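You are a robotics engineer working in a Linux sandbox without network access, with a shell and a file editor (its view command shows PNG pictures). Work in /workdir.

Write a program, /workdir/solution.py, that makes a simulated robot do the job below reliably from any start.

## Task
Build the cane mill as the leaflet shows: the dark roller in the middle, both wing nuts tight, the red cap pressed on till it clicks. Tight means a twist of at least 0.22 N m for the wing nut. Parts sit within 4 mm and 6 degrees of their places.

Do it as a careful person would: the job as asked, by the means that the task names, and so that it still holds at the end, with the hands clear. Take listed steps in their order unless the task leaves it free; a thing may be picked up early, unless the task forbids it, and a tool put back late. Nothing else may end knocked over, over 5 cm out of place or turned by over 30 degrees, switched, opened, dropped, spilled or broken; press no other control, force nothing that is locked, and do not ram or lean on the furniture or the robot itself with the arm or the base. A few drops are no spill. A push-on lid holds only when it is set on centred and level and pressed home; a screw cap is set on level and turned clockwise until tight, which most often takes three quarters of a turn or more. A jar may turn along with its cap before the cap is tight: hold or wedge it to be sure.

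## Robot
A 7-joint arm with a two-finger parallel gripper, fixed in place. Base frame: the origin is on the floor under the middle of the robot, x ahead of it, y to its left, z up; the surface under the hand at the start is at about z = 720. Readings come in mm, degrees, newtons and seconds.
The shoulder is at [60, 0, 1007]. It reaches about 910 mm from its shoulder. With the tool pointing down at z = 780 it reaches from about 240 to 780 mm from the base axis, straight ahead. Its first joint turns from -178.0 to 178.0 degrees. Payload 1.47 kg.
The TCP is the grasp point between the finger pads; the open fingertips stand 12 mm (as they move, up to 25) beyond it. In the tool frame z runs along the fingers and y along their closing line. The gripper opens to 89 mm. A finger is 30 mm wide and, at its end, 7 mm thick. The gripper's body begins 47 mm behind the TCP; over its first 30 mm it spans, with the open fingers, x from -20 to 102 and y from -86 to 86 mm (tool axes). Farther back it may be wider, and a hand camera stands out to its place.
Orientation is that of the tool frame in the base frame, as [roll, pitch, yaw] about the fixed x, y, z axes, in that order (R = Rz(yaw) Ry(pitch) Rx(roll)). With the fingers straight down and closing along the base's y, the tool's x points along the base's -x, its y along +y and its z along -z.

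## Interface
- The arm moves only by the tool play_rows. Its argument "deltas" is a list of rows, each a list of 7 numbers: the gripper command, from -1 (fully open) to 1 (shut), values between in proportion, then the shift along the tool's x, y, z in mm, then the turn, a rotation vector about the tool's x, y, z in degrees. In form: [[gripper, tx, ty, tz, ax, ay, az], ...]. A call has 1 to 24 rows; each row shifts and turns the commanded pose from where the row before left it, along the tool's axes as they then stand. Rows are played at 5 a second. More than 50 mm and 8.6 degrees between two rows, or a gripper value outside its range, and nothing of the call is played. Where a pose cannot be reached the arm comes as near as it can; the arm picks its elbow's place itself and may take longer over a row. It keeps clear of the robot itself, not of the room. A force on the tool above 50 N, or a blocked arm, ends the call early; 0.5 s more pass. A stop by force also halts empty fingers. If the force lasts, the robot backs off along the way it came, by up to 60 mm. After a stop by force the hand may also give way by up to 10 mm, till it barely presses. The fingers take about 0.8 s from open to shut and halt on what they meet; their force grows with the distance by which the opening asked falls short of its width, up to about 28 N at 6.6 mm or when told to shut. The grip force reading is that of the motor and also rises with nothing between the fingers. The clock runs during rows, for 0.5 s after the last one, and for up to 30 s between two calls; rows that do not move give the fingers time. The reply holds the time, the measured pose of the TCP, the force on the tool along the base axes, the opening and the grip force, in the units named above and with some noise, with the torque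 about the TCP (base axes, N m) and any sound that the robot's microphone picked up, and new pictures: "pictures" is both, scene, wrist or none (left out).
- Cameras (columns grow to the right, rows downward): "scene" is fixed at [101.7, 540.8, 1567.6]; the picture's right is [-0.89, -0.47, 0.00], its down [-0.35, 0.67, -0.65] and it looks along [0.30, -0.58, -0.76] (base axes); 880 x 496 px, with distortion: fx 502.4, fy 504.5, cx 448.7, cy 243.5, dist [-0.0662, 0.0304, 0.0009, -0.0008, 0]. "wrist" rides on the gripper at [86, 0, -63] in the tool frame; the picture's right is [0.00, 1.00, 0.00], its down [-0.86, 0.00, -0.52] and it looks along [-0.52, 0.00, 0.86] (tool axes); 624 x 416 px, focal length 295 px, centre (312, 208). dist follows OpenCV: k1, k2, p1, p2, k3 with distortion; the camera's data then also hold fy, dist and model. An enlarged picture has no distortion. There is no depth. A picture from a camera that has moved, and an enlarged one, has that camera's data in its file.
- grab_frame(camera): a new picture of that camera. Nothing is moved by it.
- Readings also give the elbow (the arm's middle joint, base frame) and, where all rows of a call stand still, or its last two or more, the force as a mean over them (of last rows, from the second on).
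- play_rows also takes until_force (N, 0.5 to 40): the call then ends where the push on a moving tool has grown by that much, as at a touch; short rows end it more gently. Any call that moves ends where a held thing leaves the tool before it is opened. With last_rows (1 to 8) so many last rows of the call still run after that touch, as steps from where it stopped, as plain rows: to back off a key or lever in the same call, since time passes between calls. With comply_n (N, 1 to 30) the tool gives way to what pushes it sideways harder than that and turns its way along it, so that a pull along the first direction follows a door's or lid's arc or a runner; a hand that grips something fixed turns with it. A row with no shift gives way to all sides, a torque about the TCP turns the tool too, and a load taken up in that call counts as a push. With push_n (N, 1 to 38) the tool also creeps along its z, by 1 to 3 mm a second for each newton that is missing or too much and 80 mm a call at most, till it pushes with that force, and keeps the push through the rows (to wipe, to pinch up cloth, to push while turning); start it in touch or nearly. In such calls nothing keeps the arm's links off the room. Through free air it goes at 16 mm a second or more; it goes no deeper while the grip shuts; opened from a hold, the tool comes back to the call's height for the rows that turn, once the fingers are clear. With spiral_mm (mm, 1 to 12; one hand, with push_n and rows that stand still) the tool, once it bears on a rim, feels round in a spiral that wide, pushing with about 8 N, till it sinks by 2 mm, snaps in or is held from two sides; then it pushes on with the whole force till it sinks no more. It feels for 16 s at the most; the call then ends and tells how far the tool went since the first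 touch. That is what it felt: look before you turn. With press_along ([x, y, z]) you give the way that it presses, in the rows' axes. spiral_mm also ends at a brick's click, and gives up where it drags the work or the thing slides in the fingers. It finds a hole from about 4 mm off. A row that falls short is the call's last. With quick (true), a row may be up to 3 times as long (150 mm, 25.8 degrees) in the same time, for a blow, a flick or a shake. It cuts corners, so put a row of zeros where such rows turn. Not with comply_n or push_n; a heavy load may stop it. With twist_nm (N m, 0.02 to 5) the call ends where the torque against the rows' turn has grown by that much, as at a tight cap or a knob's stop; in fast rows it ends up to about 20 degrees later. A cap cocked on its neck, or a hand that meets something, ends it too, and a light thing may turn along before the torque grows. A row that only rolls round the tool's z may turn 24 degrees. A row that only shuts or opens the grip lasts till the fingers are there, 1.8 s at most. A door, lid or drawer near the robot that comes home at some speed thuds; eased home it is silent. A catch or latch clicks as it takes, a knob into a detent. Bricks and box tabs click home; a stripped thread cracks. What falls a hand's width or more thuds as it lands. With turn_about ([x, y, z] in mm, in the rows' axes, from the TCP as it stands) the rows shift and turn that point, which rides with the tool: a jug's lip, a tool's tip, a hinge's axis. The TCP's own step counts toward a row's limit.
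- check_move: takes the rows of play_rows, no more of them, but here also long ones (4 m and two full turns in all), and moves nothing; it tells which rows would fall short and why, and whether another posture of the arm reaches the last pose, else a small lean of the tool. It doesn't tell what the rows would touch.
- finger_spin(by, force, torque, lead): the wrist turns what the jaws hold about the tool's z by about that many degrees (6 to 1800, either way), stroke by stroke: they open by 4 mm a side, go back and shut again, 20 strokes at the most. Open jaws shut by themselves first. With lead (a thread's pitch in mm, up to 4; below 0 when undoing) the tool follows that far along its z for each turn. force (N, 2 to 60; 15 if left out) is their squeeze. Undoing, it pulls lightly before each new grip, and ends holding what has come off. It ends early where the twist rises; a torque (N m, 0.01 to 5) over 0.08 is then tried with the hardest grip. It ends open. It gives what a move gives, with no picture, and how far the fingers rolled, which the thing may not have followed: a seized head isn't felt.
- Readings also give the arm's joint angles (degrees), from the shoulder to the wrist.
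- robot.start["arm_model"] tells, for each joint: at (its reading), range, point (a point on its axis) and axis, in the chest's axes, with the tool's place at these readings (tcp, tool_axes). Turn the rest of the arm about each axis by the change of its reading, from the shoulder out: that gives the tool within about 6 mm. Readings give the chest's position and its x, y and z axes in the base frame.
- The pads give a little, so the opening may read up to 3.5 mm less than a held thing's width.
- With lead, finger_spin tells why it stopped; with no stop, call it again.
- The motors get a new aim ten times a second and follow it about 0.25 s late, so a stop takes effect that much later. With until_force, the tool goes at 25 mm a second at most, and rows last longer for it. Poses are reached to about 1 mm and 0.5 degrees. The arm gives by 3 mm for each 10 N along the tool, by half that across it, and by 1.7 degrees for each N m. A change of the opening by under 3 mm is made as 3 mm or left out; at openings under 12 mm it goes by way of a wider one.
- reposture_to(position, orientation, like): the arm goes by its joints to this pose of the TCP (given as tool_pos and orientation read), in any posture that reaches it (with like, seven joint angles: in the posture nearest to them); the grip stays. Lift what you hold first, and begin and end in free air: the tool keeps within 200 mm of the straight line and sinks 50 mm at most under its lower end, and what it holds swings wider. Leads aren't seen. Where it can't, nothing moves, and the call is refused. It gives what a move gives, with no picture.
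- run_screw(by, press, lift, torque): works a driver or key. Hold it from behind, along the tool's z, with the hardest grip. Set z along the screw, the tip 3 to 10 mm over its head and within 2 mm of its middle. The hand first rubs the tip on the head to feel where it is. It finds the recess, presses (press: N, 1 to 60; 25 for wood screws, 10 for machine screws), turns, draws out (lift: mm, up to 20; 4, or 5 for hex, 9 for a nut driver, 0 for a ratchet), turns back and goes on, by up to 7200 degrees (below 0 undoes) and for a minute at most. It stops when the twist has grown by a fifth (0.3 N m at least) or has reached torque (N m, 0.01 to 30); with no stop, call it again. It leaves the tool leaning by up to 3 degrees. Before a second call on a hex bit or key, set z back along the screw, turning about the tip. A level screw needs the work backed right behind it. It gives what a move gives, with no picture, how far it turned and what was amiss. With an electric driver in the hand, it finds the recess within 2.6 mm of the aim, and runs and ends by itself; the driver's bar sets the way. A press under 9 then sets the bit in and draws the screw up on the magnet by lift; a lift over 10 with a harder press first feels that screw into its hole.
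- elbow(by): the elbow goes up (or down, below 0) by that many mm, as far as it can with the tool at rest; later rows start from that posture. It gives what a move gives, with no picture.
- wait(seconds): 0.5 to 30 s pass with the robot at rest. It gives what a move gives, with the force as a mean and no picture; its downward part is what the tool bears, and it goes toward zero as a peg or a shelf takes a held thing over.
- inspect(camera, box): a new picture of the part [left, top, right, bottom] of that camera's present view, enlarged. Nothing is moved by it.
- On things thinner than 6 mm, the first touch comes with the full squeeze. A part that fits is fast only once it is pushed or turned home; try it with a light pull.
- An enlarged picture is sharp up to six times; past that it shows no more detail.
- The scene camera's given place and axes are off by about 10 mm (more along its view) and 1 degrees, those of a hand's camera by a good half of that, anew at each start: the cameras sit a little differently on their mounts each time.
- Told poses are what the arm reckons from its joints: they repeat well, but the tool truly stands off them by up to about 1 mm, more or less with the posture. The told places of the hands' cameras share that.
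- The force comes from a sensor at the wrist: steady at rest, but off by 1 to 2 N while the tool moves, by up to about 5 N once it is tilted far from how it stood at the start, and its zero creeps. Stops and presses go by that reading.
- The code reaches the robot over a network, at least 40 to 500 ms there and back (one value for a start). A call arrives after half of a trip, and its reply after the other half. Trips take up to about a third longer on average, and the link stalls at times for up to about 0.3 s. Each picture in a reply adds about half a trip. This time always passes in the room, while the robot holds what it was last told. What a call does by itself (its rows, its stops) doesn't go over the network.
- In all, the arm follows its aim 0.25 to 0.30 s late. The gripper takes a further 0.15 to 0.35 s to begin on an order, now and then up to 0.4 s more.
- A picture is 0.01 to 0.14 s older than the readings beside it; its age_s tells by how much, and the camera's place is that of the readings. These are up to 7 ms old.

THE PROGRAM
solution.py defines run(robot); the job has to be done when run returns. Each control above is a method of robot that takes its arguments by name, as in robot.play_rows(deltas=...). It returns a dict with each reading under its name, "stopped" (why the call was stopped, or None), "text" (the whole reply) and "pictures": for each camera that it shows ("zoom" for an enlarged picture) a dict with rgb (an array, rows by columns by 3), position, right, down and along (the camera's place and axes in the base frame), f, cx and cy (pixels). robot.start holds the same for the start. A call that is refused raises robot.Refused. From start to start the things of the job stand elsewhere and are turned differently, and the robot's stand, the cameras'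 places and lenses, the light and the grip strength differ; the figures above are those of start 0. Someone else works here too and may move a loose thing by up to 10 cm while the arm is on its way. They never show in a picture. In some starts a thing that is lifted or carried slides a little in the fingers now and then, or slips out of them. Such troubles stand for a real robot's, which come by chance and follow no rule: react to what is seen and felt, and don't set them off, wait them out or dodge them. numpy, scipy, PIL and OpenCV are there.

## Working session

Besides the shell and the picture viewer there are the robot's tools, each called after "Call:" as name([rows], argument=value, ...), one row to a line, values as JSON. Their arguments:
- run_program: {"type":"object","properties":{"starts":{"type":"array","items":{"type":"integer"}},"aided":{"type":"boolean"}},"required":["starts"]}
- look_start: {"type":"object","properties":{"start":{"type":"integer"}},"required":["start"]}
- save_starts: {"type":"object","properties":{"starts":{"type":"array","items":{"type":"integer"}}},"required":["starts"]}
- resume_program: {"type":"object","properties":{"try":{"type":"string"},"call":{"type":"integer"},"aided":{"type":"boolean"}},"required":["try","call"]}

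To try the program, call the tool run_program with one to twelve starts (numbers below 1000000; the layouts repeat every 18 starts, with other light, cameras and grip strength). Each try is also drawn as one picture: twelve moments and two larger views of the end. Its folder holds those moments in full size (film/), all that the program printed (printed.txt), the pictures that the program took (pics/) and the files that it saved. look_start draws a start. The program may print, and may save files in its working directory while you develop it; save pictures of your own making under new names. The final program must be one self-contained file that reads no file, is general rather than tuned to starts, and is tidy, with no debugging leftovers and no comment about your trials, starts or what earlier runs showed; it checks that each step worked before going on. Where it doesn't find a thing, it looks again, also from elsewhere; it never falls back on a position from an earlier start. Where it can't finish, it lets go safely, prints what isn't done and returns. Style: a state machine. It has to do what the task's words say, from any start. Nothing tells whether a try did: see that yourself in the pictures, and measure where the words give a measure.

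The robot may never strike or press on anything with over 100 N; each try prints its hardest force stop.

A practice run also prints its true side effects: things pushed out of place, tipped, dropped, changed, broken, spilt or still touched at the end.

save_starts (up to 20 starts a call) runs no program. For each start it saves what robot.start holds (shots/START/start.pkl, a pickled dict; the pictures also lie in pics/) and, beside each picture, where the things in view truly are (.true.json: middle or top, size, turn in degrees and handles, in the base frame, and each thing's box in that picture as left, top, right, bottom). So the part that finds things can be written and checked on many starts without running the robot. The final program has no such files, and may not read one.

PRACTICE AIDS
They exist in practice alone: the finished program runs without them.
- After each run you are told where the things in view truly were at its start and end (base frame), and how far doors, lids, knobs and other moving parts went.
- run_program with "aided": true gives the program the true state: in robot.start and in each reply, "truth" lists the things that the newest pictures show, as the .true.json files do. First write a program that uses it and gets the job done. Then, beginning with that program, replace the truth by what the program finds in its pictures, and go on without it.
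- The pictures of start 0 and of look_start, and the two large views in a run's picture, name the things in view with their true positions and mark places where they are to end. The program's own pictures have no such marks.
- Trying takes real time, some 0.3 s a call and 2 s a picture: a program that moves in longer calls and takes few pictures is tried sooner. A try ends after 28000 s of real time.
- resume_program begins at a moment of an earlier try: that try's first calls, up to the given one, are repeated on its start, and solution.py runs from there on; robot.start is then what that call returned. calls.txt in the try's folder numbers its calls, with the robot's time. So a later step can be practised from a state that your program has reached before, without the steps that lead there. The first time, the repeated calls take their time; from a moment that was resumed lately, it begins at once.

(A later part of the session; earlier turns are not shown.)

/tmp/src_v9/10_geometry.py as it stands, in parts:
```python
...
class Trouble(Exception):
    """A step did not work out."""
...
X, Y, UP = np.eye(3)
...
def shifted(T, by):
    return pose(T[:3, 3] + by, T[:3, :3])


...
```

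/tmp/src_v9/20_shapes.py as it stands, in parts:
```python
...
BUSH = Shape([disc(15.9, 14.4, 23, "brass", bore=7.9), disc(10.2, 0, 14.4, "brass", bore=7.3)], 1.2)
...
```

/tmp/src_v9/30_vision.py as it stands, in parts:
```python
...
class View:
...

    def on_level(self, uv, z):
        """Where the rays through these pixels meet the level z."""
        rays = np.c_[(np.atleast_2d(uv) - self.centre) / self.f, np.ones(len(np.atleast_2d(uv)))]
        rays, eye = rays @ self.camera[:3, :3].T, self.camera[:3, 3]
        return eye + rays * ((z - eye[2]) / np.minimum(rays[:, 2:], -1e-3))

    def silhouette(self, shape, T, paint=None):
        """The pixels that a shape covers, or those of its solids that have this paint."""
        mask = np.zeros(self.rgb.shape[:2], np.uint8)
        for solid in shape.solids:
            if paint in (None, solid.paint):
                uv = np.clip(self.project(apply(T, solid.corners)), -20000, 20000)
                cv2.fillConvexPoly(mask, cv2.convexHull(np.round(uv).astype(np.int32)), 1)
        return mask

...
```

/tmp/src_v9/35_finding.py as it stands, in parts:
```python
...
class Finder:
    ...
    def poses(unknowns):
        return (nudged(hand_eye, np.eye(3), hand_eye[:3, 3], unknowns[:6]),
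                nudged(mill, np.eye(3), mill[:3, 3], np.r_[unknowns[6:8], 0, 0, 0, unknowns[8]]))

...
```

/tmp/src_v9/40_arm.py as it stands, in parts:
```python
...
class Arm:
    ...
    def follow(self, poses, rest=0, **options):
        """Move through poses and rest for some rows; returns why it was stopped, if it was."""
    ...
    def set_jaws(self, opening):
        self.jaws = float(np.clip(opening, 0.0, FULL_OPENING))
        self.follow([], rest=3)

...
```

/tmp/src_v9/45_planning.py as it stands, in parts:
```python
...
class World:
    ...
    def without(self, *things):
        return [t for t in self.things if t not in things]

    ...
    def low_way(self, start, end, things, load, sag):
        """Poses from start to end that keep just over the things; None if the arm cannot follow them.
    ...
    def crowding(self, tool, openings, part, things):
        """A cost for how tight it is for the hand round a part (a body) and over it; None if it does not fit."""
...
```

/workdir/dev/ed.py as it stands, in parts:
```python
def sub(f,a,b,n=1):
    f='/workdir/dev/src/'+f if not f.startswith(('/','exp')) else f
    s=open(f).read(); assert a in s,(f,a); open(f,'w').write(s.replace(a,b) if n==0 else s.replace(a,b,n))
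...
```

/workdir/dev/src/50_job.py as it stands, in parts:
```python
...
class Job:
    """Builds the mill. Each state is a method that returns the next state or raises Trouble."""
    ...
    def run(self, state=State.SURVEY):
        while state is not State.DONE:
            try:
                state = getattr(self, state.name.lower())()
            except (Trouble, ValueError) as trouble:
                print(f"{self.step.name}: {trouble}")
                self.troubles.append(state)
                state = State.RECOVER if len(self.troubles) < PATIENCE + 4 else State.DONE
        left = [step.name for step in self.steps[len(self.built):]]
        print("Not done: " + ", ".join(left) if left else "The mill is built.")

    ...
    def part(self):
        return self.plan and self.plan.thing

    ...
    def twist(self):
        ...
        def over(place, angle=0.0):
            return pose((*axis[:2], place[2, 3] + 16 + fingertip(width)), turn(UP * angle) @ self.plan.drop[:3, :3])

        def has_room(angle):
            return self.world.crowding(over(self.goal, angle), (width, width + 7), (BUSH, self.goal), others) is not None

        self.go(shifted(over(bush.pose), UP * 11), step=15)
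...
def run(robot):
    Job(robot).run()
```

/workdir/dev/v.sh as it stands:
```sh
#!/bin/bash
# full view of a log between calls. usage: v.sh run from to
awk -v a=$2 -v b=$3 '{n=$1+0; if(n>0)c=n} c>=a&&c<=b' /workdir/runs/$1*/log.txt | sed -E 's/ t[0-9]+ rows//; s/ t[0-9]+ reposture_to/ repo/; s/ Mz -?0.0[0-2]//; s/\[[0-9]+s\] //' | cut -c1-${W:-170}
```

```bash
cd /workdir/dev; python - <<'E'
from ed import *
import re
s=open('src/10_geometry.py').read()
doc='''"""Builds the cane mill, part by part in the leaflet's order.

Things are found in the pictures of the hand's camera: colours suggest places, and shapes laid on the
pictures' edges give the poses. For each step a hold is planned that leaves room for the hand both where
the part lies and where it goes; a part that lies the wrong way is first set down the right way up.
Parts go in by feel, and each is looked at again before the next step begins.

The state machine is the class Job at the end of the file.
"""

'''
open('src/10_geometry.py','w').write(doc+s)
s=open('src/30_vision.py').read()
a=s.index('    def on_level('); b=s.index('    def silhouette(')
open('src/30_vision.py','w').write(s[:a]+s[b:])
sub('50_job.py','''            return self.world.crowding(over(self.goal, angle), (width, width + 7), (BUSH, self.goal), others) is not None
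''','''            tool = over(self.goal, angle)
            return self.world.crowding(tool, (width, width + 7), (BUSH, self.goal), others) is not None
''')
sub('50_job.py','except (Trouble, ValueError) as trouble:','except (Trouble, ValueError, self.arm.robot.Refused) as trouble:')
E
cat > exp/e_drop.py <<'E'
def EXPERIMENT(j):
    orig=Job.carry_over
    def once(s,height,rise):
        Job.carry_over=orig
        end=shifted(s.plan.drop,UP*height)
        path=s.world.low_way(s.arm.aim,end,s.world.without(s.part),(s.part.kind.shape,s.grasp),s.overlap)
        s.arm.follow(path[:5]); s.arm.set_jaws(16); s.arm.set_jaws(0)
        raise Trouble('deliberate')
    Job.carry_over=once
    j.run()
E
python dbuild.py 1 - exp/e_drop.py
```

```text
2427 lines
```

Call:
run_program(starts=[90,91,97,99,100,104])

```text
start 90: the program ran to its end; ended at 175 s after 106 calls; force stops 0; side effects: none; picture: runs/042_start90/film.png
truly, at the start (base frame, mm): pale roller middle [516.0, 271.0, 786.0], turned 123.0 degrees; brass bush middle [480.0, 371.0, 731.0], turned 58.0 degrees; brass bush middle [491.0, 115.0, 731.0], turned 29.0 degrees; brass bush middle [407.0, 152.0, 731.0], turned 77.0 degrees; black pillar middle [373.0, -313.0, 757.0], turned 19.0 degrees; brass bush middle [347.0, 184.0, 731.0], turned -88.0 degrees; brass bush middle [466.0, 187.0, 731.0], turned 78.0 degrees; brass bush middle [411.0, 220.0, 731.0], turned -63.0 degrees; dark king roller middle [695.0, 15.0, 798.0], turned -158.0 degrees; red head beam middle [459.0, -288.0, 726.0], turned -99.0 degrees; yellow gear middle [683.0, -197.0, 731.0], turned 127.0 degrees; yellow gear middle [366.0, -419.0, 731.0], turned -114.0 degrees; black pillar middle [552.0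, -520.0, 757.0], turned -103.0 degrees; yellow gear middle [467.0, -525.0, 731.0], turned 37.0 degrees; mill crank middle [344.0, -206.0, 751.0], turned 36.0 degrees; juice strainer middle [440.0, 26.0, 744.0], turned -116.0 degrees
truly, at the end (base frame, mm): pale roller middle [516.0, 271.0, 786.0], turned 123.0 degrees; brass bush middle [480.0, 371.0, 731.0], turned 58.0 degrees; brass bush middle [491.0, 115.0, 731.0], turned 29.0 degrees; brass bush middle [407.0, 152.0, 731.0], turned 77.0 degrees; black pillar middle [373.0, -313.0, 757.0], turned 19.0 degrees; brass bush middle [347.0, 184.0, 731.0], turned -88.0 degrees; brass bush middle [466.0, 187.0, 731.0], turned 78.0 degrees; brass bush middle [411.0, 220.0, 731.0], turned -63.0 degrees; dark king roller middle [695.0, 15.0, 798.0], turned -158.0 degrees; red head beam middle [459.0, -288.0, 726.0], turned -99.0 degrees; yellow gear middle [683.0, -197.0, 731.0], turned 127.0 degrees; yellow gear middle [366.0, -419.0, 731.0], turned -114.0 degrees; black pillar middle [552.0, -520.0, 757.0], turned -103.0 degrees; yellow gear middle [467.0, -525.0, 731.0], turned 37.0 degrees; mill crank middle [344.0, -206.0, 751.0], turned 36.0 degrees; juice strainer middle [530.0, -81.0, 765.0], turned 90.0 degrees
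built 1 calls 106 real 437s cpu 107s

start 91: the program ran to its end; ended at 333 s after 166 calls; force stops 0; side effects: none; picture: runs/042_start91/film.png
truly, at the start (base frame, mm): pale roller middle [481.0, 379.0, 786.0], turned -72.0 degrees; brass bush middle [416.0, -72.0, 731.0], turned 20.0 degrees; brass bush middle [375.0, 107.0, 731.0], turned 177.0 degrees; brass bush middle [404.0, 198.0, 731.0], turned 102.0 degrees; black pillar middle [556.0, -390.0, 757.0], turned 145.0 degrees; brass bush middle [414.0, 2.0, 731.0], turned -174.0 degrees; brass bush middle [323.0, -10.0, 731.0], turned 11.0 degrees; brass bush middle [430.0, 127.0, 731.0], turned 63.0 degrees; dark king roller middle [748.0, 131.0, 798.0], turned -119.0 degrees; red head beam middle [338.0, -376.0, 726.0], turned -88.0 degrees; yellow gear middle [424.0, -203.0, 731.0], turned 164.0 degrees; yellow gear middle [475.0, -384.0, 731.0], turned -137.0 degrees; black pillar middle [496.0, -509.0, 757.0], turned 18.0 degrees; yellow gear middle [589.0, -631.0, 731.0], turned -173.0 degrees; mill crank middle [371.0, -605.0, 751.0], turned 49.0 degrees; juice strainer middle [319.0, -184.0, 744.0], turned -95.0 degrees
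truly, at the end (base frame, mm): pale roller middle [481.0, 379.0, 786.0], turned -72.0 degrees; brass bush middle [416.0, -72.0, 731.0], turned 20.0 degrees; brass bush middle [375.0, 107.0, 731.0], turned 177.0 degrees; brass bush middle [404.0, 198.0, 731.0], turned 102.0 degrees; black pillar middle [556.0, -390.0, 757.0], turned 145.0 degrees; brass bush middle [414.0, 2.0, 731.0], turned -174.0 degrees; brass bush middle [323.0, -10.0, 731.0], turned 11.0 degrees; brass bush middle [430.0, 127.0, 731.0], turned 63.0 degrees; dark king roller middle [748.0, 131.0, 798.0], turned -119.0 degrees; red head beam middle [338.0, -376.0, 726.0], turned -88.0 degrees; yellow gear middle [425.0, -204.0, 731.0], turned 164.0 degrees; yellow gear middle [475.0, -384.0, 731.0], turned -137.0 degrees; black pillar middle [496.0, -509.0, 757.0], turned 18.0 degrees; yellow gear middle [589.0, -631.0, 731.0], turned -173.0 degrees; mill crank middle [371.0, -605.0, 751.0], turned 49.0 degrees; juice strainer middle [481.0, -130.0, 765.0], turned 90.0 degrees
built 1 calls 166 real 648s cpu 136s

start 97: the program ran to its end; ended at 170 s after 105 calls; force stops 0; side effects: none; picture: runs/042_start97/film.png
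truly, at the start (base frame, mm): pale roller middle [699.0, 294.0, 786.0], turned -97.0 degrees; brass bush middle [489.0, 368.0, 731.0], turned -175.0 degrees; brass bush middle [381.0, 255.0, 731.0], turned 163.0 degrees; brass bush middle [264.0, 378.0, 731.0], turned -2.0 degrees; black pillar middle [478.0, -391.0, 757.0], turned -19.0 degrees; brass bush middle [292.0, 478.0, 731.0], turned -127.0 degrees; brass bush middle [290.0, 246.0, 731.0], turned -101.0 degrees; brass bush middle [313.0, 329.0, 731.0], turned 91.0 degrees; dark king roller middle [377.0, 415.0, 798.0], turned -70.0 degrees; red head beam middle [270.0, -237.0, 726.0], turned 85.0 degrees; yellow gear middle [413.0, 102.0, 731.0], turned 178.0 degrees; yellow gear middle [667.0, -21.0, 731.0], turned 1.0 degrees; black pillar middle [374.0, -345.0, 757.0], turned -89.0 degrees; yellow gear middle [546.0, -220.0, 731.0], turned 115.0 degrees; mill crank middle [408.0, -124.0, 751.0], turned 56.0 degrees; juice strainer middle [321.0, 18.0, 744.0], turned -101.0 degrees
truly, at the end (base frame, mm): pale roller middle [699.0, 294.0, 786.0], turned -97.0 degrees; brass bush middle [489.0, 368.0, 731.0], turned -175.0 degrees; brass bush middle [381.0, 255.0, 731.0], turned 163.0 degrees; brass bush middle [264.0, 378.0, 731.0], turned -2.0 degrees; black pillar middle [478.0, -391.0, 757.0], turned -19.0 degrees; brass bush middle [292.0, 478.0, 731.0], turned -127.0 degrees; brass bush middle [290.0, 246.0, 731.0], turned -101.0 degrees; brass bush middle [313.0, 329.0, 731.0], turned 91.0 degrees; dark king roller middle [377.0, 415.0, 798.0], turned -70.0 degrees; red head beam middle [270.0, -237.0, 726.0], turned 85.0 degrees; yellow gear middle [413.0, 102.0, 731.0], turned 178.0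 degrees; yellow gear middle [667.0, -21.0, 731.0], turned 1.0 degrees; black pillar middle [374.0, -345.0, 757.0], turned -89.0 degrees; yellow gear middle [546.0, -220.0, 731.0], turned 115.0 degrees; mill crank middle [408.0, -124.0, 751.0], turned 56.0 degrees; juice strainer middle [481.0, 21.0, 765.0], turned -90.0 degrees
built 1 calls 105 real 396s cpu 83s

start 99: the program ran to its end; ended at 995 s after 412 calls; force stops 1, the hardest at 53 N; side effects: none; picture: runs/042_start99/film.png
truly, at the start (base frame, mm): pale roller middle [289.0, 623.0, 786.0], turned -110.0 degrees; brass bush middle [751.0, 378.0, 731.0], turned -60.0 degrees; brass bush middle [613.0, 424.0, 731.0], turned 83.0 degrees; brass bush middle [279.0, 312.0, 731.0], turned 161.0 degrees; black pillar middle [714.0, -225.0, 757.0], turned -70.0 degrees; brass bush middle [334.0, 426.0, 731.0], turned -123.0 degrees; brass bush middle [356.0, 296.0, 731.0], turned -86.0 degrees; brass bush middle [326.0, 526.0, 731.0], turned 106.0 degrees; dark king roller middle [640.0, 145.0, 768.0], turned 129.0 degrees; red head beam middle [377.0, -86.0, 726.0], turned 89.0 degrees; yellow gear middle [496.0, -251.0, 731.0], turned 29.0 degrees; yellow gear middle [294.0, -248.0, 731.0], turned 107.0 degrees; black pillar middle [579.0, -44.0, 757.0], turned -109.0 degrees; yellow gear middle [387.0, -278.0, 731.0], turned -52.0 degrees; mill crank middle [467.0, -130.0, 751.0], turned 45.0 degrees; juice strainer middle [375.0, 132.0, 744.0], turned -83.0 degrees
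truly, at the end (base frame, mm): 
ENDED SystemError('the strainer is not in its place')
built 0 calls 412 real 1799s cpu 371s

start 100: the program ran to its end; ended at 773 s after 367 calls; force stops 0; side effects: none; picture: runs/042_start100/film.png
truly, at the start (base frame, mm): pale roller middle [336.0, 527.0, 786.0], turned 45.0 degrees; brass bush middle [343.0, 265.0, 731.0], turned -77.0 degrees; brass bush middle [608.0, 135.0, 731.0], turned -111.0 degrees; brass bush middle [416.0, 355.0, 731.0], turned -136.0 degrees; black pillar middle [303.0, -107.0, 757.0], turned 118.0 degrees; brass bush middle [233.0, 362.0, 731.0], turned -123.0 degrees; brass bush middle [304.0, 112.0, 731.0], turned 28.0 degrees; brass bush middle [405.0, 284.0, 731.0], turned -32.0 degrees; dark king roller middle [387.0, 93.0, 798.0], turned 25.0 degrees; red head beam middle [350.0, -258.0, 726.0], turned 173.0 degrees; yellow gear middle [542.0, -195.0, 731.0], turned -42.0 degrees; yellow gear middle [311.0, -415.0, 731.0], turned 105.0 degrees; black pillar middle [649.0, -272.0, 757.0], turned -109.0 degrees; yellow gear middle [386.0, -48.0, 731.0], turned 95.0 degrees; mill crank middle [461.0, -389.0, 751.0], turned -87.0 degrees; juice strainer middle [298.0, -7.0, 744.0], turned -65.0 degrees
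truly, at the end (base frame, mm): pale roller middle [336.0, 527.0, 786.0], turned 45.0 degrees; brass bush middle [343.0, 265.0, 731.0], turned -77.0 degrees; brass bush middle [608.0, 135.0, 731.0], turned -111.0 degrees; brass bush middle [416.0, 355.0, 731.0], turned -136.0 degrees; black pillar middle [303.0, -107.0, 757.0], turned 118.0 degrees; brass bush middle [233.0, 362.0, 731.0], turned -123.0 degrees; brass bush middle [304.0, 112.0, 731.0], turned 28.0 degrees; brass bush middle [405.0, 284.0, 731.0], turned -32.0 degrees; dark king roller middle [387.0, 93.0, 798.0], turned 25.0 degrees; red head beam middle [350.0, -258.0, 726.0], turned 173.0 degrees; yellow gear middle [542.0, -195.0, 731.0], turned -42.0 degrees; yellow gear middle [311.0, -415.0, 731.0], turned 105.0 degrees; black pillar middle [649.0, -272.0, 757.0], turned -109.0 degrees; yellow gear middle [386.0, -48.0, 731.0], turned 95.0 degrees; mill crank middle [461.0, -389.0, 751.0], turned -87.0 degrees; juice strainer middle [232.0, 363.0, 745.0], turned -179.0 degrees
built 0 calls 367 real 1260s cpu 319s

start 104: the program ran to its end; ended at 168 s after 105 calls; force stops 0; side effects: none; picture: runs/042_start104/film.png
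truly, at the start (base frame, mm): pale roller middle [461.0, 377.0, 786.0], turned 79.0 degrees; brass bush middle [787.0, 214.0, 731.0], turned -136.0 degrees; brass bush middle [478.0, 261.0, 731.0], turned -78.0 degrees; brass bush middle [381.0, 293.0, 731.0], turned -70.0 degrees; black pillar middle [607.0, -306.0, 757.0], turned 91.0 degrees; brass bush middle [602.0, 431.0, 731.0], turned -131.0 degrees; brass bush middle [357.0, 428.0, 731.0], turned 15.0 degrees; brass bush middle [408.0, 12.0, 731.0], turned 71.0 degrees; dark king roller middle [657.0, 107.0, 798.0], turned 97.0 degrees; red head beam middle [278.0, -486.0, 726.0], turned -88.0 degrees; yellow gear middle [648.0, -380.0, 731.0], turned -119.0 degrees; yellow gear middle [384.0, -358.0, 731.0], turned -44.0 degrees; black pillar middle [506.0, -237.0, 757.0], turned -24.0 degrees; yellow gear middle [638.0, -214.0, 731.0], turned 26.0 degrees; mill crank middle [405.0, -481.0, 751.0], turned -77.0 degrees; juice strainer middle [395.0, -154.0, 744.0], turned -80.0 degrees
truly, at the end (base frame, mm): pale roller middle [461.0, 377.0, 786.0], turned 79.0 degrees; brass bush middle [787.0, 214.0, 731.0], turned -136.0 degrees; brass bush middle [478.0, 261.0, 731.0], turned -78.0 degrees; brass bush middle [381.0, 293.0, 731.0], turned -70.0 degrees; black pillar middle [607.0, -306.0, 757.0], turned 91.0 degrees; brass bush middle [602.0, 431.0, 731.0], turned -131.0 degrees; brass bush middle [357.0, 428.0, 731.0], turned 15.0 degrees; brass bush middle [408.0, 12.0, 731.0], turned 71.0 degrees; dark king roller middle [657.0, 107.0, 798.0], turned 97.0 degrees; red head beam middle [278.0, -486.0, 726.0], turned -88.0 degrees; yellow gear middle [648.0, -380.0, 731.0], turned -119.0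 degrees; yellow gear middle [384.0, -358.0, 731.0], turned -44.0 degrees; black pillar middle [506.0, -237.0, 757.0], turned -24.0 degrees; yellow gear middle [638.0, -214.0, 731.0], turned 26.0 degrees; mill crank middle [405.0, -481.0, 751.0], turned -77.0 degrees; juice strainer middle [481.0, -29.0, 765.0], turned -90.0 degrees
built 1 calls 105 real 394s cpu 83s
```

```bash
cd /workdir/dev; for s in 90 91 99 100; do echo "== $s"; grep -E "TROUBLE|plan |found|REFUSED" ../runs/042_start$s/log.txt | cut -c1-200 | head -44; done
```

```text
== 90
  found 22 min 0.75 missing [] leads []
  plan strainer [439.3 26.2 743.6]@0 build=True g0 hc0.0 c1.3 lean 0/0 spin -60/80 to [528.6 -80.3 786.3]
73 TROUBLE in seat: deliberate
  found [strainer [445.6 17.4 756.9]@1 s0.86] missing [] leads []
  plan strainer [445.6 17.4 756.9]@1 build=True g0 hc0.0 c0.4 lean 1/0 spin -48/80 to [528.6 -80.3 786.3]
== 91
  found 22 min 0.77 missing [] leads []
  plan strainer [319.3 -184.1 743.6]@0 build=True g0 hc0.0 c1.3 lean 0/0 spin 58/73 to [481.2 -130.4 786.3]
73 TROUBLE in seat: deliberate
  found [strainer [382.8 -184.2 729.4]@113 s0.76] missing [] leads []
  plan strainer [382.8 -184.2 729.4]@113 build=False g1 hc5.3 c8.8 lean 9/15 spin -24/-42 to [373.6 102.9 766.9]
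  plan strainer [376.2 107.6 746.7]@90 build=True g1 hc5.2 c12.3 lean 45/45 spin -45/163 to [476. -130.4 796.5]
  plan strainer [376.7 106.6 743.8]@93 build=True g1 hc6.2 c13.9 lean 48/45 spin -45/162 to [469.4 -130.4 796.]
133 TROUBLE in check: the strainer is not in its place
  found [strainer [480.6 -130.7 764.7]@0 s0.92] missing [] leads []
  plan strainer [480.6 -130.7 764.7]@0 build=True g0 hc0.0 c0.8 lean 0/0 spin 73/73 to [481.2 -130.4 786.3]
== 99
  found 22 min 0.74 missing [] leads []
  plan strainer [374.4 133.1 743.6]@0 build=True g0 hc4.1 c6.2 lean 10/10 spin -75/-73 to [430. 112.7 794.]
73 TROUBLE in seat: deliberate
  found [strainer [400.3 48.5 733.4]@61 s0.78] missing [] leads []
  plan strainer [400.3 48.5 733.4]@61 build=False g1 hc5.2 c10.0 lean 7/33 spin -15/62 to [336.5 528.3 766.4]
  plan strainer [324.9 528. 745.9]@90 build=True g1 hc5.2 c11.6 lean 45/45 spin -119/-162 to [424.8 120.6 796.5]
121 TROUBLE in seat: the strainer did not go in
134 TROUBLE in check: the strainer is not in its place
  found [strainer [408. 121.3 763.4]@109 s0.80] missing [] leads []
  plan strainer [408. 121.3 763.4]@109 build=False g1 hc5.3 c6.6 lean 5/15 spin 23/3 to [322.2 523.8 766.9]
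  plan strainer [325. 529.5 745.5]@90 build=True g1 hc5.2 c11.0 lean 45/45 spin 4/-162 to [424.8 120.6 796.5]
175 reposture_to REFUSED it found no way there; nothing moved
176 reposture_to REFUSED it found no way there; nothing moved
177 reposture_to REFUSED it found no way there; nothing moved
177 TROUBLE in seat: reposture_to was refused: it found no way there; nothing moved
180 reposture_to REFUSED it found no way there; nothing moved
181 reposture_to REFUSED it found no way there; nothing moved
  found [strainer [318.5 -402.9 722.]@90 s0.81] missing [] leads []
  plan strainer [318.5 -402.9 722.]@90 build=False g1 hc5.3 c5.4 lean 0/0 spin 6/3 to [319.2 518.8 767.7]
  plan strainer [325. 528.8 744.2]@90 build=True g1 hc5.2 c11.0 lean 45/45 spin 3/-162 to [424.8 120.6 796.5]
230 reposture_to REFUSED it found no way there; nothing moved
231 reposture_to REFUSED it found no way there; nothing moved
232 reposture_to REFUSED it found no way there; nothing moved
232 TROUBLE in seat: reposture_to was refused: it found no way there; nothing moved
235 reposture_to REFUSED it found no way there; nothing moved
236 reposture_to REFUSED it found no way there; nothing moved
238 reposture_to REFUSED it found no way there; nothing moved
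238 TROUBLE in seat: reposture_to was refused: it found no way there; nothing moved
239 TROUBLE in seat: there is no free way for the arm
  found [strainer [320.6 -414.8 722.6]@86 s0.80] missing [] leads []
  plan strainer [320.6 -414.8 722.6]@86 build=False g1 hc5.3 c5.6 lean 4/0 spin -26/62 to [335.7 528.3 767.7]
  plan strainer [325.6 528.8 745.5]@90 build=True g1 hc5.2 c11.6 lean 45/45 spin -119/-162 to [424.8 120.6 796.5]
  plan strainer [326.5 529.1 743.6]@94 build=False g1 hc2.0 c2.6 lean 4/0 spin 63/62 to [335.7 528.3 759.4]
  plan strainer [325. 528.9 745.1]@90 build=True g1 hc5.2 c11.7 lean 45/45 spin -119/-162 to [424.8 120.6 796.5]
330 TROUBLE in check: the strainer is not in its place
  found [strainer [421.2 122.8 759.4]@89 s0.92] missing [] leads []
  plan strainer [421.2 122.8 759.4]@89 build=False gROUGH39 hc0.4 c0.4 lean 15/15 spin -71/-71 to [421.2 127.5 776.9]
  found [strainer [301.7 -376.9 722.]@90 s0.82] missing [] leads []
  plan strainer [301.7 -376.9 722.]@90 build=False g1 hc5.3 c5.4 lean 0/0 spin 19/62 to [335.7 528.3 767.7]
  plan strainer [326. 527.7 745.]@90 build=True g1 hc5.2 c11.6 lean 45/45 spin -119/-162 to [424.8 120.6 796.5]
412 TROUBLE in check: the strainer is not in its place
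 if len(s.troubles)>=MAX_TROUBLE: raise SystemError(str(e))
== 100
  found 22 min 0.79 missing [] leads []
  plan strainer [297.6 -7. 743.6]@0 build=True g0 hc0.0 c1.4 lean 0/0 spin 63/-87 to [430.5 19.7 786.3]
73 TROUBLE in seat: deliberate
  found [strainer [326.4 17. 722.]@90 s0.79] missing [] leads []
  plan strainer [326.4 17. 722.]@90 build=False g1 hc5.3 c6.6 lean 0/0 spin 159/5 to [226.4 352.2 767.7]
97 TROUBLE in pick: the strainer is not between the fingers
  found [strainer [328.1 17.7 722.]@90 s0.86] missing [] leads []
  plan strainer [328.1 17.7 722.]@90 build=False g1 hc5.3 c9.6 lean 0/0 spin 159/5 to [226.4 352.2 767.7]
  plan strainer [232. 361.4 745.9]@90 build=True g1 hc7.0 c12.7 lean 45/45 spin 5/3 to [438.8 19.7 799.5]
136 TROUBLE in pick: the fingers met something on their way to the strainer
  found [strainer [232.4 360.9 744.8]@85 s0.71] missing [] leads []
  plan strainer [232.4 360.9 744.8]@85 build=False g1 hc2.0 c2.7 lean 8/0 spin 4/-25 to [231.9 372.8 759.4]
  plan strainer [232.1 362.4 747.]@90 build=False g1 hc2.0 c2.2 lean 0/0 spin -24/-25 to [231.9 372.8 759.4]
  plan strainer [231.5 362.7 747.3]@90 build=False g1 hc2.0 c2.2 lean 0/0 spin -25/-25 to [231.9 372.8 759.4]
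  plan strainer [231.9 362.5 745.2]@90 build=False g1 hc2.0 c2.1 lean 0/0 spin -25/-25 to [231.9 372.8 759.4]
  plan strainer [232. 362.1 746.1]@90 build=False g1 hc2.0 c2.1 lean 0/0 spin -25/-25 to [231.9 372.8 759.4]
  plan strainer [231.6 362.6 745.9]@90 build=False g1 hc2.0 c2.2 lean 0/0 spin -25/-25 to [231.9 372.8 759.4]
  plan strainer [231.8 362.7 747.2]@90 build=False g1 hc2.0 c2.1 lean 0/0 spin -25/-25 to [231.9 372.8 759.4]
  plan strainer [231.7 362.7 745.1]@90 build=False g1 hc2.0 c2.1 lean 0/0 spin -24/-25 to [231.9 372.8 759.4]
  plan strainer [232.4 362.4 747.6]@90 build=False g1 hc2.0 c2.2 lean 0/0 spin -25/-25 to [231.9 372.8 759.4]
  plan strainer [232. 362.3 745.5]@90 build=False g1 hc2.0 c2.1 lean 0/0 spin -25/-25 to [231.9 372.8 759.4]
  plan strainer [232.3 361.8 747.2]@90 build=False g1 hc2.0 c2.2 lean 0/0 spin -25/-25 to [231.9 372.8 759.4]
  plan strainer [231.9 361.8 745.2]@90 build=False g1 hc2.0 c2.1 lean 0/0 spin -25/-25 to [231.9 372.8 759.4]
  plan strainer [232.3 361.6 746.6]@90 build=False g1 hc2.0 c2.2 lean 0/0 spin -25/-25 to [231.9 372.8 759.4]
```

```bash
cd /workdir/dev; W=175 ./v.sh 042_start91 104 134 | grep -vE "repo ->|review"; echo; W=175 ./v.sh 042_start99 106 135 | grep -vE "repo ->|review"
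```

```text
  108 7r z48 -> at [360.4 80.8 841.2] e[0.1 0.7 -0.7] F [0.2 0.7 1.3] w 88.40 
  109 fit strainer s 0.71 d(tool) [-0.3 0.5 0.7] rot [0. 0. 0.1]
  109 fit strainer s 0.83 d(tool) [-0.6 -0.6 2.8] rot [1.6 1.8 1.3]
  109 fit strainer s 0.84 d(tool) [-2.2 -2.2 8.3] rot [1.6 1.9 1.3]
  109 fit strainer s 0.81 d(tool) [-3.7 -3.5 13.1] rot [0.4 -0.3 0.4]
  109 fit strainer s 0.93 d(tool) [0. 0.1 0.] rot [0. 0. -0.]
  110 6r z-48 -> at [446.6 102.3 972.6] e[0.1 -0.7 -0.] F [0.2 0.9 1.6] Mz -0.03 w 88.40 
110 CHOOSE strainer
  plan strainer [376.7 106.6 743.8]@93 build=True g1 hc6.2 c13.9 lean 48/45 spin -45/162 to [469.4 -130.4 796.]
110 LOCATE strainer
  115 7r z40 -> at [360.2 78.2 843.8] e[-0.5 -0.9 -0.3] F [0.1 0.5 1.3] Mz -0.05 w 88.40 
  116 fit strainer s 0.72 d(tool) [0.1 -0.1 0.1] rot [0. -0.1 -0.1]
  116 fit strainer s 0.80 d(tool) [0.3 -0.5 -1.] rot [-4.3 -2.6 -0.8]
  116 fit strainer s 0.80 d(tool) [-1.3 0.6 4.7] rot [-4.3 -2.6 -0.8]
  116 fit strainer s 0.80 d(tool) [-2.8 1.8 10.3] rot [-4.4 -2.3 -0.9]
  116 fit strainer s 0.87 d(tool) [0.1 0.2 0.1] rot [-0. -0. 0.]
116 PICK strainer
  117 3r z0 -> at [360.2 78.2 843.9] e[-0.5 -0.9 -0.2] F [-0.2 0.7 1.7] Mz -0.04 w 61.50 
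  118 1r z-2 -> at [360.3 80.2 847.8] e[-0.5 -0.1 0.] F [-0.3 0.7 1.1] Mz -0.05 w 61.50 
  119 13r z66 {uf: 8} -> at [360.9 80.1 757.7] e[0. -0.2 -0.] F [0.1 0.7 1.5] w 61.50 
  120 3r z0 -> at [360.9 80. 757.8] e[0. -0.3 0.1] F [-0.1 0.9 1.4] Mz -0.07 w 44.90 
120 SEAT strainer
  way low 37 z [70 73 86 112 120 126 128 133 131]
  121 24r z-73 -> part [-56.2 74.6 86.9] yaw 170.5 tilt 45.3 e[-0.1 -1. -0.1] F [0.5 0.9 0.9] Mz -0.06 w 44.90 
  122 15r z7 -> part [-49.6 -0.5 72.4] yaw 89.8 tilt 0.1 e[-0.1 -0.4 0.1] F [0.7 0.8 0.6] Mz -0.06 w 44.90 
  123 fit strainer s 0.96 d(tool) [-1.9 -0.1 0.1] rot [0.4 -0.3 -0.4]
  124 1r z14 -> part [-48.8 0.1 53.7] yaw 89.7 tilt 0.2 e[0.6 0.1 -0.1] F [1. 0.7 0.5] Mz -0.06 w 44.90 
  125 13r z23 {uf: 6} -> part [-48.7 0.2 46.9] yaw 89.7 tilt 0.2 F [1.3 0.6 1.5] Mz -0.06 w 44.90 @5: touch
  126 12r z19 {uf: 9} -> part [-49.2 0.2 46.5] yaw 89.8 tilt 0.2 F [1. 0.7 1.4] Mz -0.06 w 44.90 @4: touch
  127 5r z0 {push_n: 9, spiral_mm: 2.5, press_along: [0.70493311721164, -0.01068436969151638, 0.7091933054552707]} -> part [-46.5 0. 26.1] yaw 91.3 tilt 4.7 F [1.4 1.4 8.] Mz 
  128 5r z6 {uf: 6} -> part [-47.7 0.1 25.9] yaw 90.8 tilt 2.7 F [-0.5 1.1 1.7] Mz -0.09 w 44.50 @2: touch
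  129 3r z0 -> at [469.3 -131.8 794.8] e[-0.5 -0.8 0.6] F [0.3 0.9 1.] Mz -0.08 w 51.70 
129 CHECK strainer
  130 8r z-132 -> at [470. -130.8 990.2] e[0.2 0.2 0.4] F [0.8 0.5 0.7] Mz -0.06 w 51.70 
  132 4r z0 -> at [469.1 -71.7 990.9] e[0.2 -0.7 0.2] F [0.9 1. 1.3] Mz -0.07 w 51.70 
  133 fit strainer s 0.00 d(tool) [0. 0. 0.] rot [0. 0. 0.]
133 TROUBLE in check: the strainer is not in its place
133 RECOVER strainer
  134 3r z0 -> at [469.1 -71.8 991.] e[0.2 -0.8 0.3] F [0.8 0.6 1.2] Mz -0.07 w 51.70 
134 SEARCH strainer

  109 7r z70 -> at [356.7 527.4 841.4] e[0. -0.5 0.2] F [0.5 -0.1 -0.2] Mz -0.03 w 88.90 
  110 fit strainer s 0.78 d(tool) [0.7 -0.1 1.1] rot [-0.5 -0.2 0.8]
  110 fit strainer s 0.87 d(tool) [-1.4 -0.7 2.6] rot [-4.6 3.2 0.5]
  110 fit strainer s 0.77 d(tool) [-3.9 -2.3 7.5] rot [2.5 -1.3 2.6]
  110 fit strainer s 0.83 d(tool) [-6. -4.1 11.1] rot [3.9 -2.3 3.]
  110 fit strainer s 0.96 d(tool) [0.1 0. 0.1] rot [0. -0. -0.]
110 PICK strainer
  111 3r z0 -> at [356.7 527.4 841.5] e[0. -0.5 0.3] F [0.4 -0.2 -0.2] w 60.80 
  112 1r z0 -> at [356.5 527.3 840.2] e[-0.3 -0.6 -0.8] F [0.4 -0.4 -0.2] Mz -0.04 w 60.80 
  113 13r z69 {uf: 8} -> at [356.9 527.4 750.] e[0.1 -0.5 -1.1] F [0.3 -0.5 0.1] Mz -0.05 w 60.80 
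  114 3r z0 -> at [357. 527.4 750.2] e[0.2 -0.5 -0.9] F [0.3 -0.5 0.2] Mz -0.05 w 44.50 
114 SEAT strainer
  way low 25 z [76 90 90 135 184 185 173 136]
  115 24r z-223 -> part [-50.5 -0. 84.5] yaw 90.1 tilt 0.2 e[0. 0. -0.7] F [0.5 -0.3 0.] Mz 0.03 w 44.50 
  116 3r z5 -> part [-50.7 -0.5 78.6] yaw 90.1 tilt 0.2 e[-0.1 -0.5 -0.] F [0.2 -0.7 -0.3] Mz 0.07 w 44.50 
  117 fit strainer s 0.91 d(tool) [-0.5 0.2 -0.6] rot [-0.5 -0. 0.1]
  118 1r z19 -> part [-49.6 0.6 53.2] yaw 89.9 tilt 0.3 e[-0. 0.3 -0.5] F [-0.2 -0.4 0.] Mz 0.05 w 44.50 
  119 13r z23 {uf: 6} -> part [-49. 0.6 46.6] yaw 89.9 tilt 0.2 F [0.1 -0.4 0.3] Mz 0.06 w 44.50 @4: touch
  120 12r z19 {uf: 9} -> part [-49.1 0.5 46.4] yaw 89.9 tilt 0.2 F [0.1 -0.4 0.3] Mz 0.06 w 44.50 @3: touch
  121 5r z0 {push_n: 9, spiral_mm: 2.5, press_along: [0.706275555956576, 0.0060905890721903964, 0.7079108303896636]} -> part [-43.6 5.5 44.6] yaw 90.5 tilt 0.3 F [-0.2 -0.3 7.
121 TROUBLE in seat: the strainer did not go in
121 RECOVER strainer
  122 4r z0 -> part [-43.6 5.4 44.6] yaw 90.5 tilt 0.3 e[0. -0.1 0.] F [-0.6 -0.1 5.8] Mz 0.07 w 44.50 
122 SEAT strainer
  way low 5 z [124 124 120]
  123 7r z-23 -> part [-51.1 -0.9 68.5] yaw 90.6 tilt 0.3 e[-0.9 -0.8 -1.5] F [0.2 -0.7 -0.3] Mz 0.08 w 44.50 
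  124 fit strainer s 0.79 d(tool) [0.1 0.1 -1.4] rot [0.3 0.8 0.5]
  125 1r z13 -> part [-50.5 -1. 51.9] yaw 90.0 tilt 0.1 e[-1. -0.9 -1.9] F [0.3 -0.6 -0.2] Mz 0.07 w 44.50 
  126 13r z23 {uf: 6} -> part [-50.8 -1.3 45.4] yaw 90.1 tilt 0.1 F [-0.1 -0.7 -0.1] Mz 0.08 w 44.50 @5: touch
  127 11r z18 {uf: 9} -> part [-53.6 0.2 33.4] yaw 90.5 tilt 0.3 F [0.2 -0.7 -0.5] Mz 0.07 w 44.50 @5: touch
  128 7r z9 {uf: 6} -> part [-53.9 0.5 31.3] yaw 90.5 tilt 0.3 F [0.5 -0.6 -0.1] Mz 0.07 w 44.50 @2: touch
  129 8r z8 {uf: 9} -> part [-53. 0.1 29.4] yaw 90.5 tilt 0.3 F [0.3 -0.5 -0.2] Mz 0.06 w 44.50 @4: touch
  130 3r z0 -> at [421.9 121.4 798.5] e[-4.2 0.6 0.3] F [0.2 -0.5 -0.] Mz 0.06 w 52.30 
130 CHECK strainer
  131 8r z-131 -> at [421.5 120.9 985.7] e[-0.4 -0.5 0.4] F [0.3 -0.8 0.1] Mz 0.08 w 52.30 
  133 4r z0 -> at [422.9 61.2 985.9] e[0.3 -0.3 0.2] F [0.1 -0.9 0.3] Mz 0.05 w 52.30 
  134 fit strainer s 0.00 d(tool) [0. 0. 0.] rot [0. 0. 0.]
134 TROUBLE in check: the strainer is not in its place
134 RECOVER strainer
  135 3r z0 -> at [422.9 61.2 985.9] e[0.3 -0.3 0.2] F [0.1 -0.5 0.3] Mz 0.05 w 52.30 
135 SEARCH strainer
```

```bash
cd /workdir/dev; ls ../runs/042_start91/ov_01[0-3]* ../runs/042_start99/ov_01[0-3]* ../runs/042_start100/ov_01[2-4]*; cat mont.py
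```

```text
../runs/042_start100/ov_0122_strainer.jpg
../runs/042_start100/ov_0133_strainer.jpg
../runs/042_start91/ov_0109_strainer.jpg
../runs/042_start91/ov_0116_strainer.jpg
../runs/042_start91/ov_0123_strainer.jpg
../runs/042_start91/ov_0133_strainer.jpg
../runs/042_start99/ov_0110_strainer.jpg
../runs/042_start99/ov_0117_strainer.jpg
../runs/042_start99/ov_0124_strainer.jpg
../runs/042_start99/ov_0134_strainer.jpg
import sys,os
from PIL import Image,ImageDraw
# usage: mont.py cols scale files...
cols=int(sys.argv[1]); sc=float(sys.argv[2]); fs=sys.argv[3:]
ims=[Image.open(f).convert('RGB') for f in fs]
ims=[i.resize((int(i.width*sc),int(i.height*sc)),Image.LANCZOS) if sc!=1 else i for i in ims]
w=max(i.width for i in ims);h=max(i.height for i in ims)
W=Image.new('RGB',(w*cols,h*((len(ims)+cols-1)//cols)))
for j,(i,f) in enumerate(zip(ims,fs)):
    ImageDraw.Draw(i).text((3,3),os.path.basename(f),fill=(255,255,0))
    W.paste(i,((j%cols)*w,(j//cols)*h))
W.save('/tmp/a.png'); print(W.size)
```

```bash
cd /workdir/runs; python ../dev/mont.py 3 0.7 042_start91/ov_0123* 042_start91/ov_0133* 042_start99/ov_0117* 042_start99/ov_0124* 042_start99/ov_0134* 042_start100/ov_0133*
```

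```text
(1308, 582)
```

View /tmp/a.png

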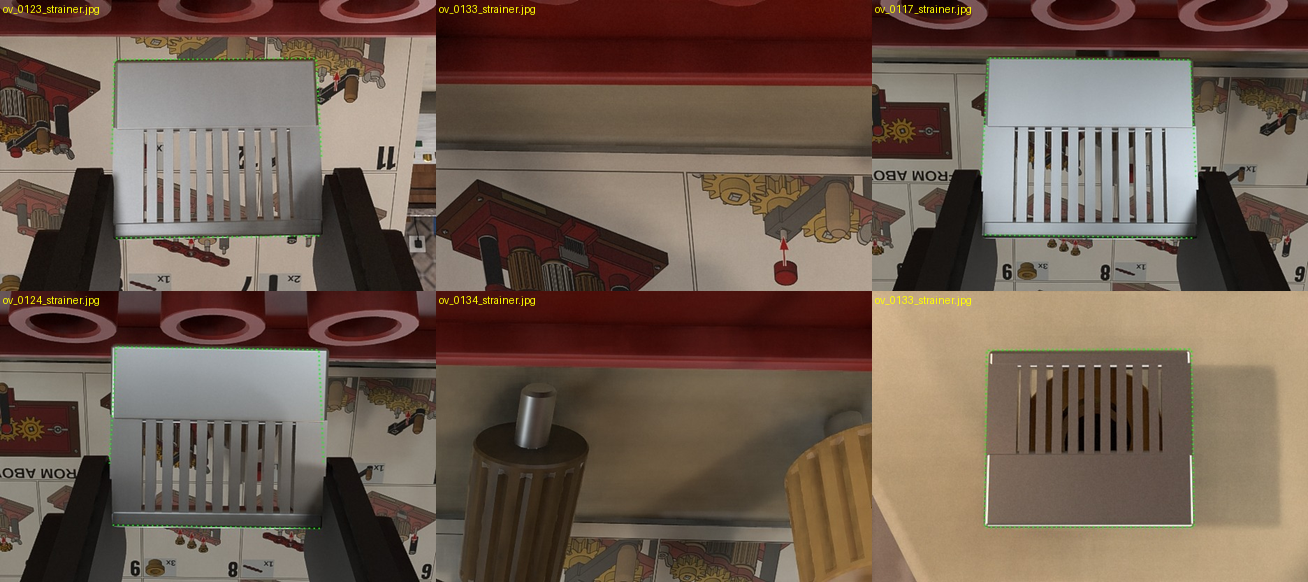

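```bash
cd /workdir/dev; W=150 ./v.sh 042_start99 173 182; W=150 ./v.sh 042_start100 133 136; echo; for r in ../runs/04[12]* ../runs/038*; do awk '/\] SEAT strainer/{p=1} /\] CHECK|\] RECOVER/{if(p)exit} p&&/uf: [69]|spiral/{match($0,/part \[[^]]*\]/); printf "%s%s ", substr($0,RSTART+5,RLENGTH-5), (/spiral/?"S":"")} END{print ""}' $r/log.txt; done | grep .; ls ../runs/041_start99/ov_00[67]* ../runs/041_start99/ov_008*
```

```text
  173 3r z0 -> at [308. 502.6 750.8] e[-0.4 0.2 0.7] F [0.4 -0.5 0.8] Mz 0.07 w 44.50 
173 SEAT strainer
  way HIGH
  174 9r z-157 -> part [-144.7 424.9 245.5] yaw -30.3 tilt 90.0 e[0.7 -0.9 -1.2] F [0.3 -0.4 0.] Mz 0.05 w 44.50 
175 reposture_to REFUSED it found no way there; nothing moved
176 reposture_to REFUSED it found no way there; nothing moved
177 reposture_to REFUSED it found no way there; nothing moved
177 TROUBLE in seat: reposture_to was refused: it found no way there; nothing moved
177 RECOVER strainer
  178 4r z0 -> part [-145.7 425.5 247.] yaw -30.3 tilt 90.1 e[-0.3 -0.3 0.2] F [0.5 -0.4 0.1] Mz 0.07 w 44.50 
178 LAY_DOWN strainer
  179 3r z0 -> part [-145.6 425.5 246.9] yaw -30.3 tilt 90.1 e[-0.2 -0.3 0.1] F [0.6 -0.3 0.] Mz 0.07 w 44.50 
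180 reposture_to REFUSED it found no way there; nothing moved
181 reposture_to REFUSED it found no way there; nothing moved
  182 repo -> part [134.8 176.6 304.9] yaw -62.9 tilt 99.5 F [0.4 -0.2 0.3] Mz 0.06 w 44.50 
  133 fit strainer s 0.49 d(tool) [-0.9 -0.2 -0.2] rot [-0.1 0.1 0.1]
  133 fit strainer s 0.77 d(tool) [-0.3 0. 2.1] rot [-0.9 5.9 -2.]
  133 fit strainer s 0.70 d(tool) [-1.7 1. 7.] rot [-1.7 3.6 -1.2]
  133 fit strainer s 0.62 d(tool) [-2.9 2.1 11.4] rot [-5.4 1.1 -1.4]
  133 fit strainer s 0.94 d(tool) [0.1 0.1 0.1] rot [-0. 0. 0.]
133 PICK strainer
  134 3r z0 -> at [215.2 330.9 844.1] e[0.7 -0.3 -0.] F [0.3 -0.5 1.2] Mz 0.07 w 60.70 
  135 1r z3 -> at [214.3 330. 838.3] e[0.3 -0.3 -0.] F [-0.1 -0.8 1.3] Mz 0.04 w 60.40 
  136 13r z56 {uf: 8} -> at [214.4 330.5 814.6] e[0.4 0.2 66.4] F [0.3 -0.8 1.2] Mz 0.08 w 60.40 out of reach, approached as far as the arm can: row 4
136 TROUBLE in pick: the fingers met something on their way to the strainer
136 RECOVER strainer

[-48.9 0.5 26.9] 
[-49.8 0.9 26.7] 
[-49.3 -0.2 26.8] 
[-49.9 -0.2 45.] [-49.8 -0.2 26.7] 
[-49.5 0.4 26.] 
[-49.1 0.7 27.1] 
[-49. -0.1 31.2] [-49.1 -0.2 31.2] [-49.2 -0.6 30.9]S [-50.1 -0.9 30.7] [-50. -0.9 30.7] [-50.2 0.6 30.9]S [-50.2 0.1 30.8] [-49.9 -0.4 30.9] [-49.8 0.8 30.7]S [-49.5 0.9 30.7] [-49.3 0.1 30.8] [-50. 0.7 30.7]S 
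[-49.6 -0.1 27.5] 
[-49.2 0.5 45.4] [-49.1 -0.1 45.9] [-49.5 1.1 26.7]S [-49.1 1.2 26.7] 
[-49.1 0. 27.3] 
[-49.4 -0.4 25.7] 
../runs/041_start99/ov_0066_strainer.jpg
../runs/041_start99/ov_0072_strainer.jpg
../runs/041_start99/ov_0079_strainer.jpg
../runs/041_start99/ov_0086_bush.jpg
```

```bash
cd /workdir/runs; python ../dev/mont.py 2 1 042_start100/ov_0133* $(ls 041_start99/ov_00[678]*strainer* | head -1)
```

```text
(1248, 416)
```

View /tmp/a.png

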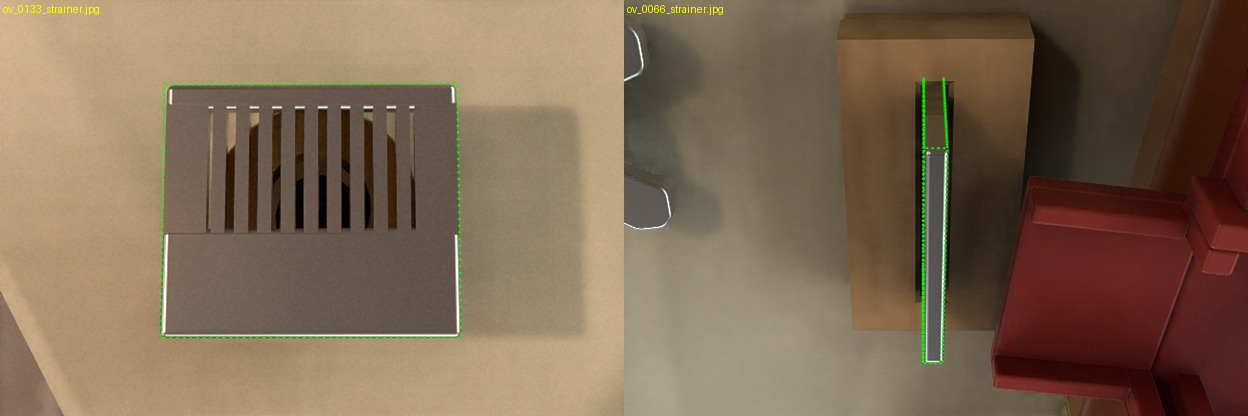

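```bash
cd /workdir/dev; cat lib.py | head -60
```

```text
import sys; sys.path.insert(0,'/workdir/dev')
import tk,pickle,json,time,glob,os; G=tk.load(50); globals().update(G)
np.set_printoptions(precision=1,suppress=True,linewidth=170)
KINDS={k.name:k for k in (MILL,SHEET,*LOOSE_KINDS)}
def unpack(L,he):
    out=[]
    for d in L:
        C=d['tool']@NOMINAL_HAND_EYE
        out.append(View(dict(rgb=cv2.imdecode(d['rgb'],1),f=d['f'],cx=d['centre'][0]+.5,cy=d['centre'][1]+.5,position=C[:3,3],right=C[:3,0],down=C[:3,1],along=C[:3,2]),he,d['opening']))
    return out
def world_of(d):
    w=World(Kinematics(d['start'])); w.things=[Thing(KINDS[n],T,b) for n,T,b in d['things']]; w.table=d['table']; return w
def load(f): return pickle.load(open(glob.glob('/workdir/runs/'+f)[0],'rb'))
def pic_view(run,call,he,opening):
    d=glob.glob(f'/workdir/runs/{run}*')[0]
    call-=sum(1 for l in open(d+'/log.txt') if 'REFUSED' in l and int(l.split()[0])<call)
    calls=[int(l.split()[0]) for l in open(d+'/calls.txt') if l.split() and l.split()[0].isdigit() and l.split()[3] in('inspect','grab_frame')]
    files=sorted((f for f in glob.glob(d+'/pics/*.png') if int(os.path.basename(f).split('_')[0])>0),key=lambda f:int(os.path.basename(f).split('_')[0]))
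    assert len(calls)==len(files),(len(calls),len(files))
    f=files[calls.index(call)]; j=json.load(open(f[:-3]+'json')); j['rgb']=cv2.imread(f)[...,::-1].copy()
    return View(j,he,opening)
def snap_before(run,call):
    d=glob.glob(f'/workdir/runs/{run}*')[0]
    n=max(n for n in (int(os.path.basename(f)[5:-4]) for f in glob.glob(d+'/snap_*.pkl')) if n<=call)
    return pickle.load(open(f'{d}/snap_{n}.pkl','rb'))
def fake_job(d):
    j=Job.__new__(Job); j.world=world_of(d); j.mill=j.world.all(MILL)[0]; j.hue=d['hue']; j.steps=leaflet_steps(); j.built=[j.world.things[i] for i in d['built']]; return j
def draw(view,shape,T,others=(),name='/tmp/o.jpg'):
    im=view.rgb.copy(); p,_=view.outline(shape,T,others,most=3000)
    for u in view.project(apply(T,p)): cv2.circle(im,(int(u[0]*16),int(u[1]*16)),9,(0,255,0),-1,cv2.LINE_AA,4)
    cv2.imwrite(name,im[...,::-1])
```

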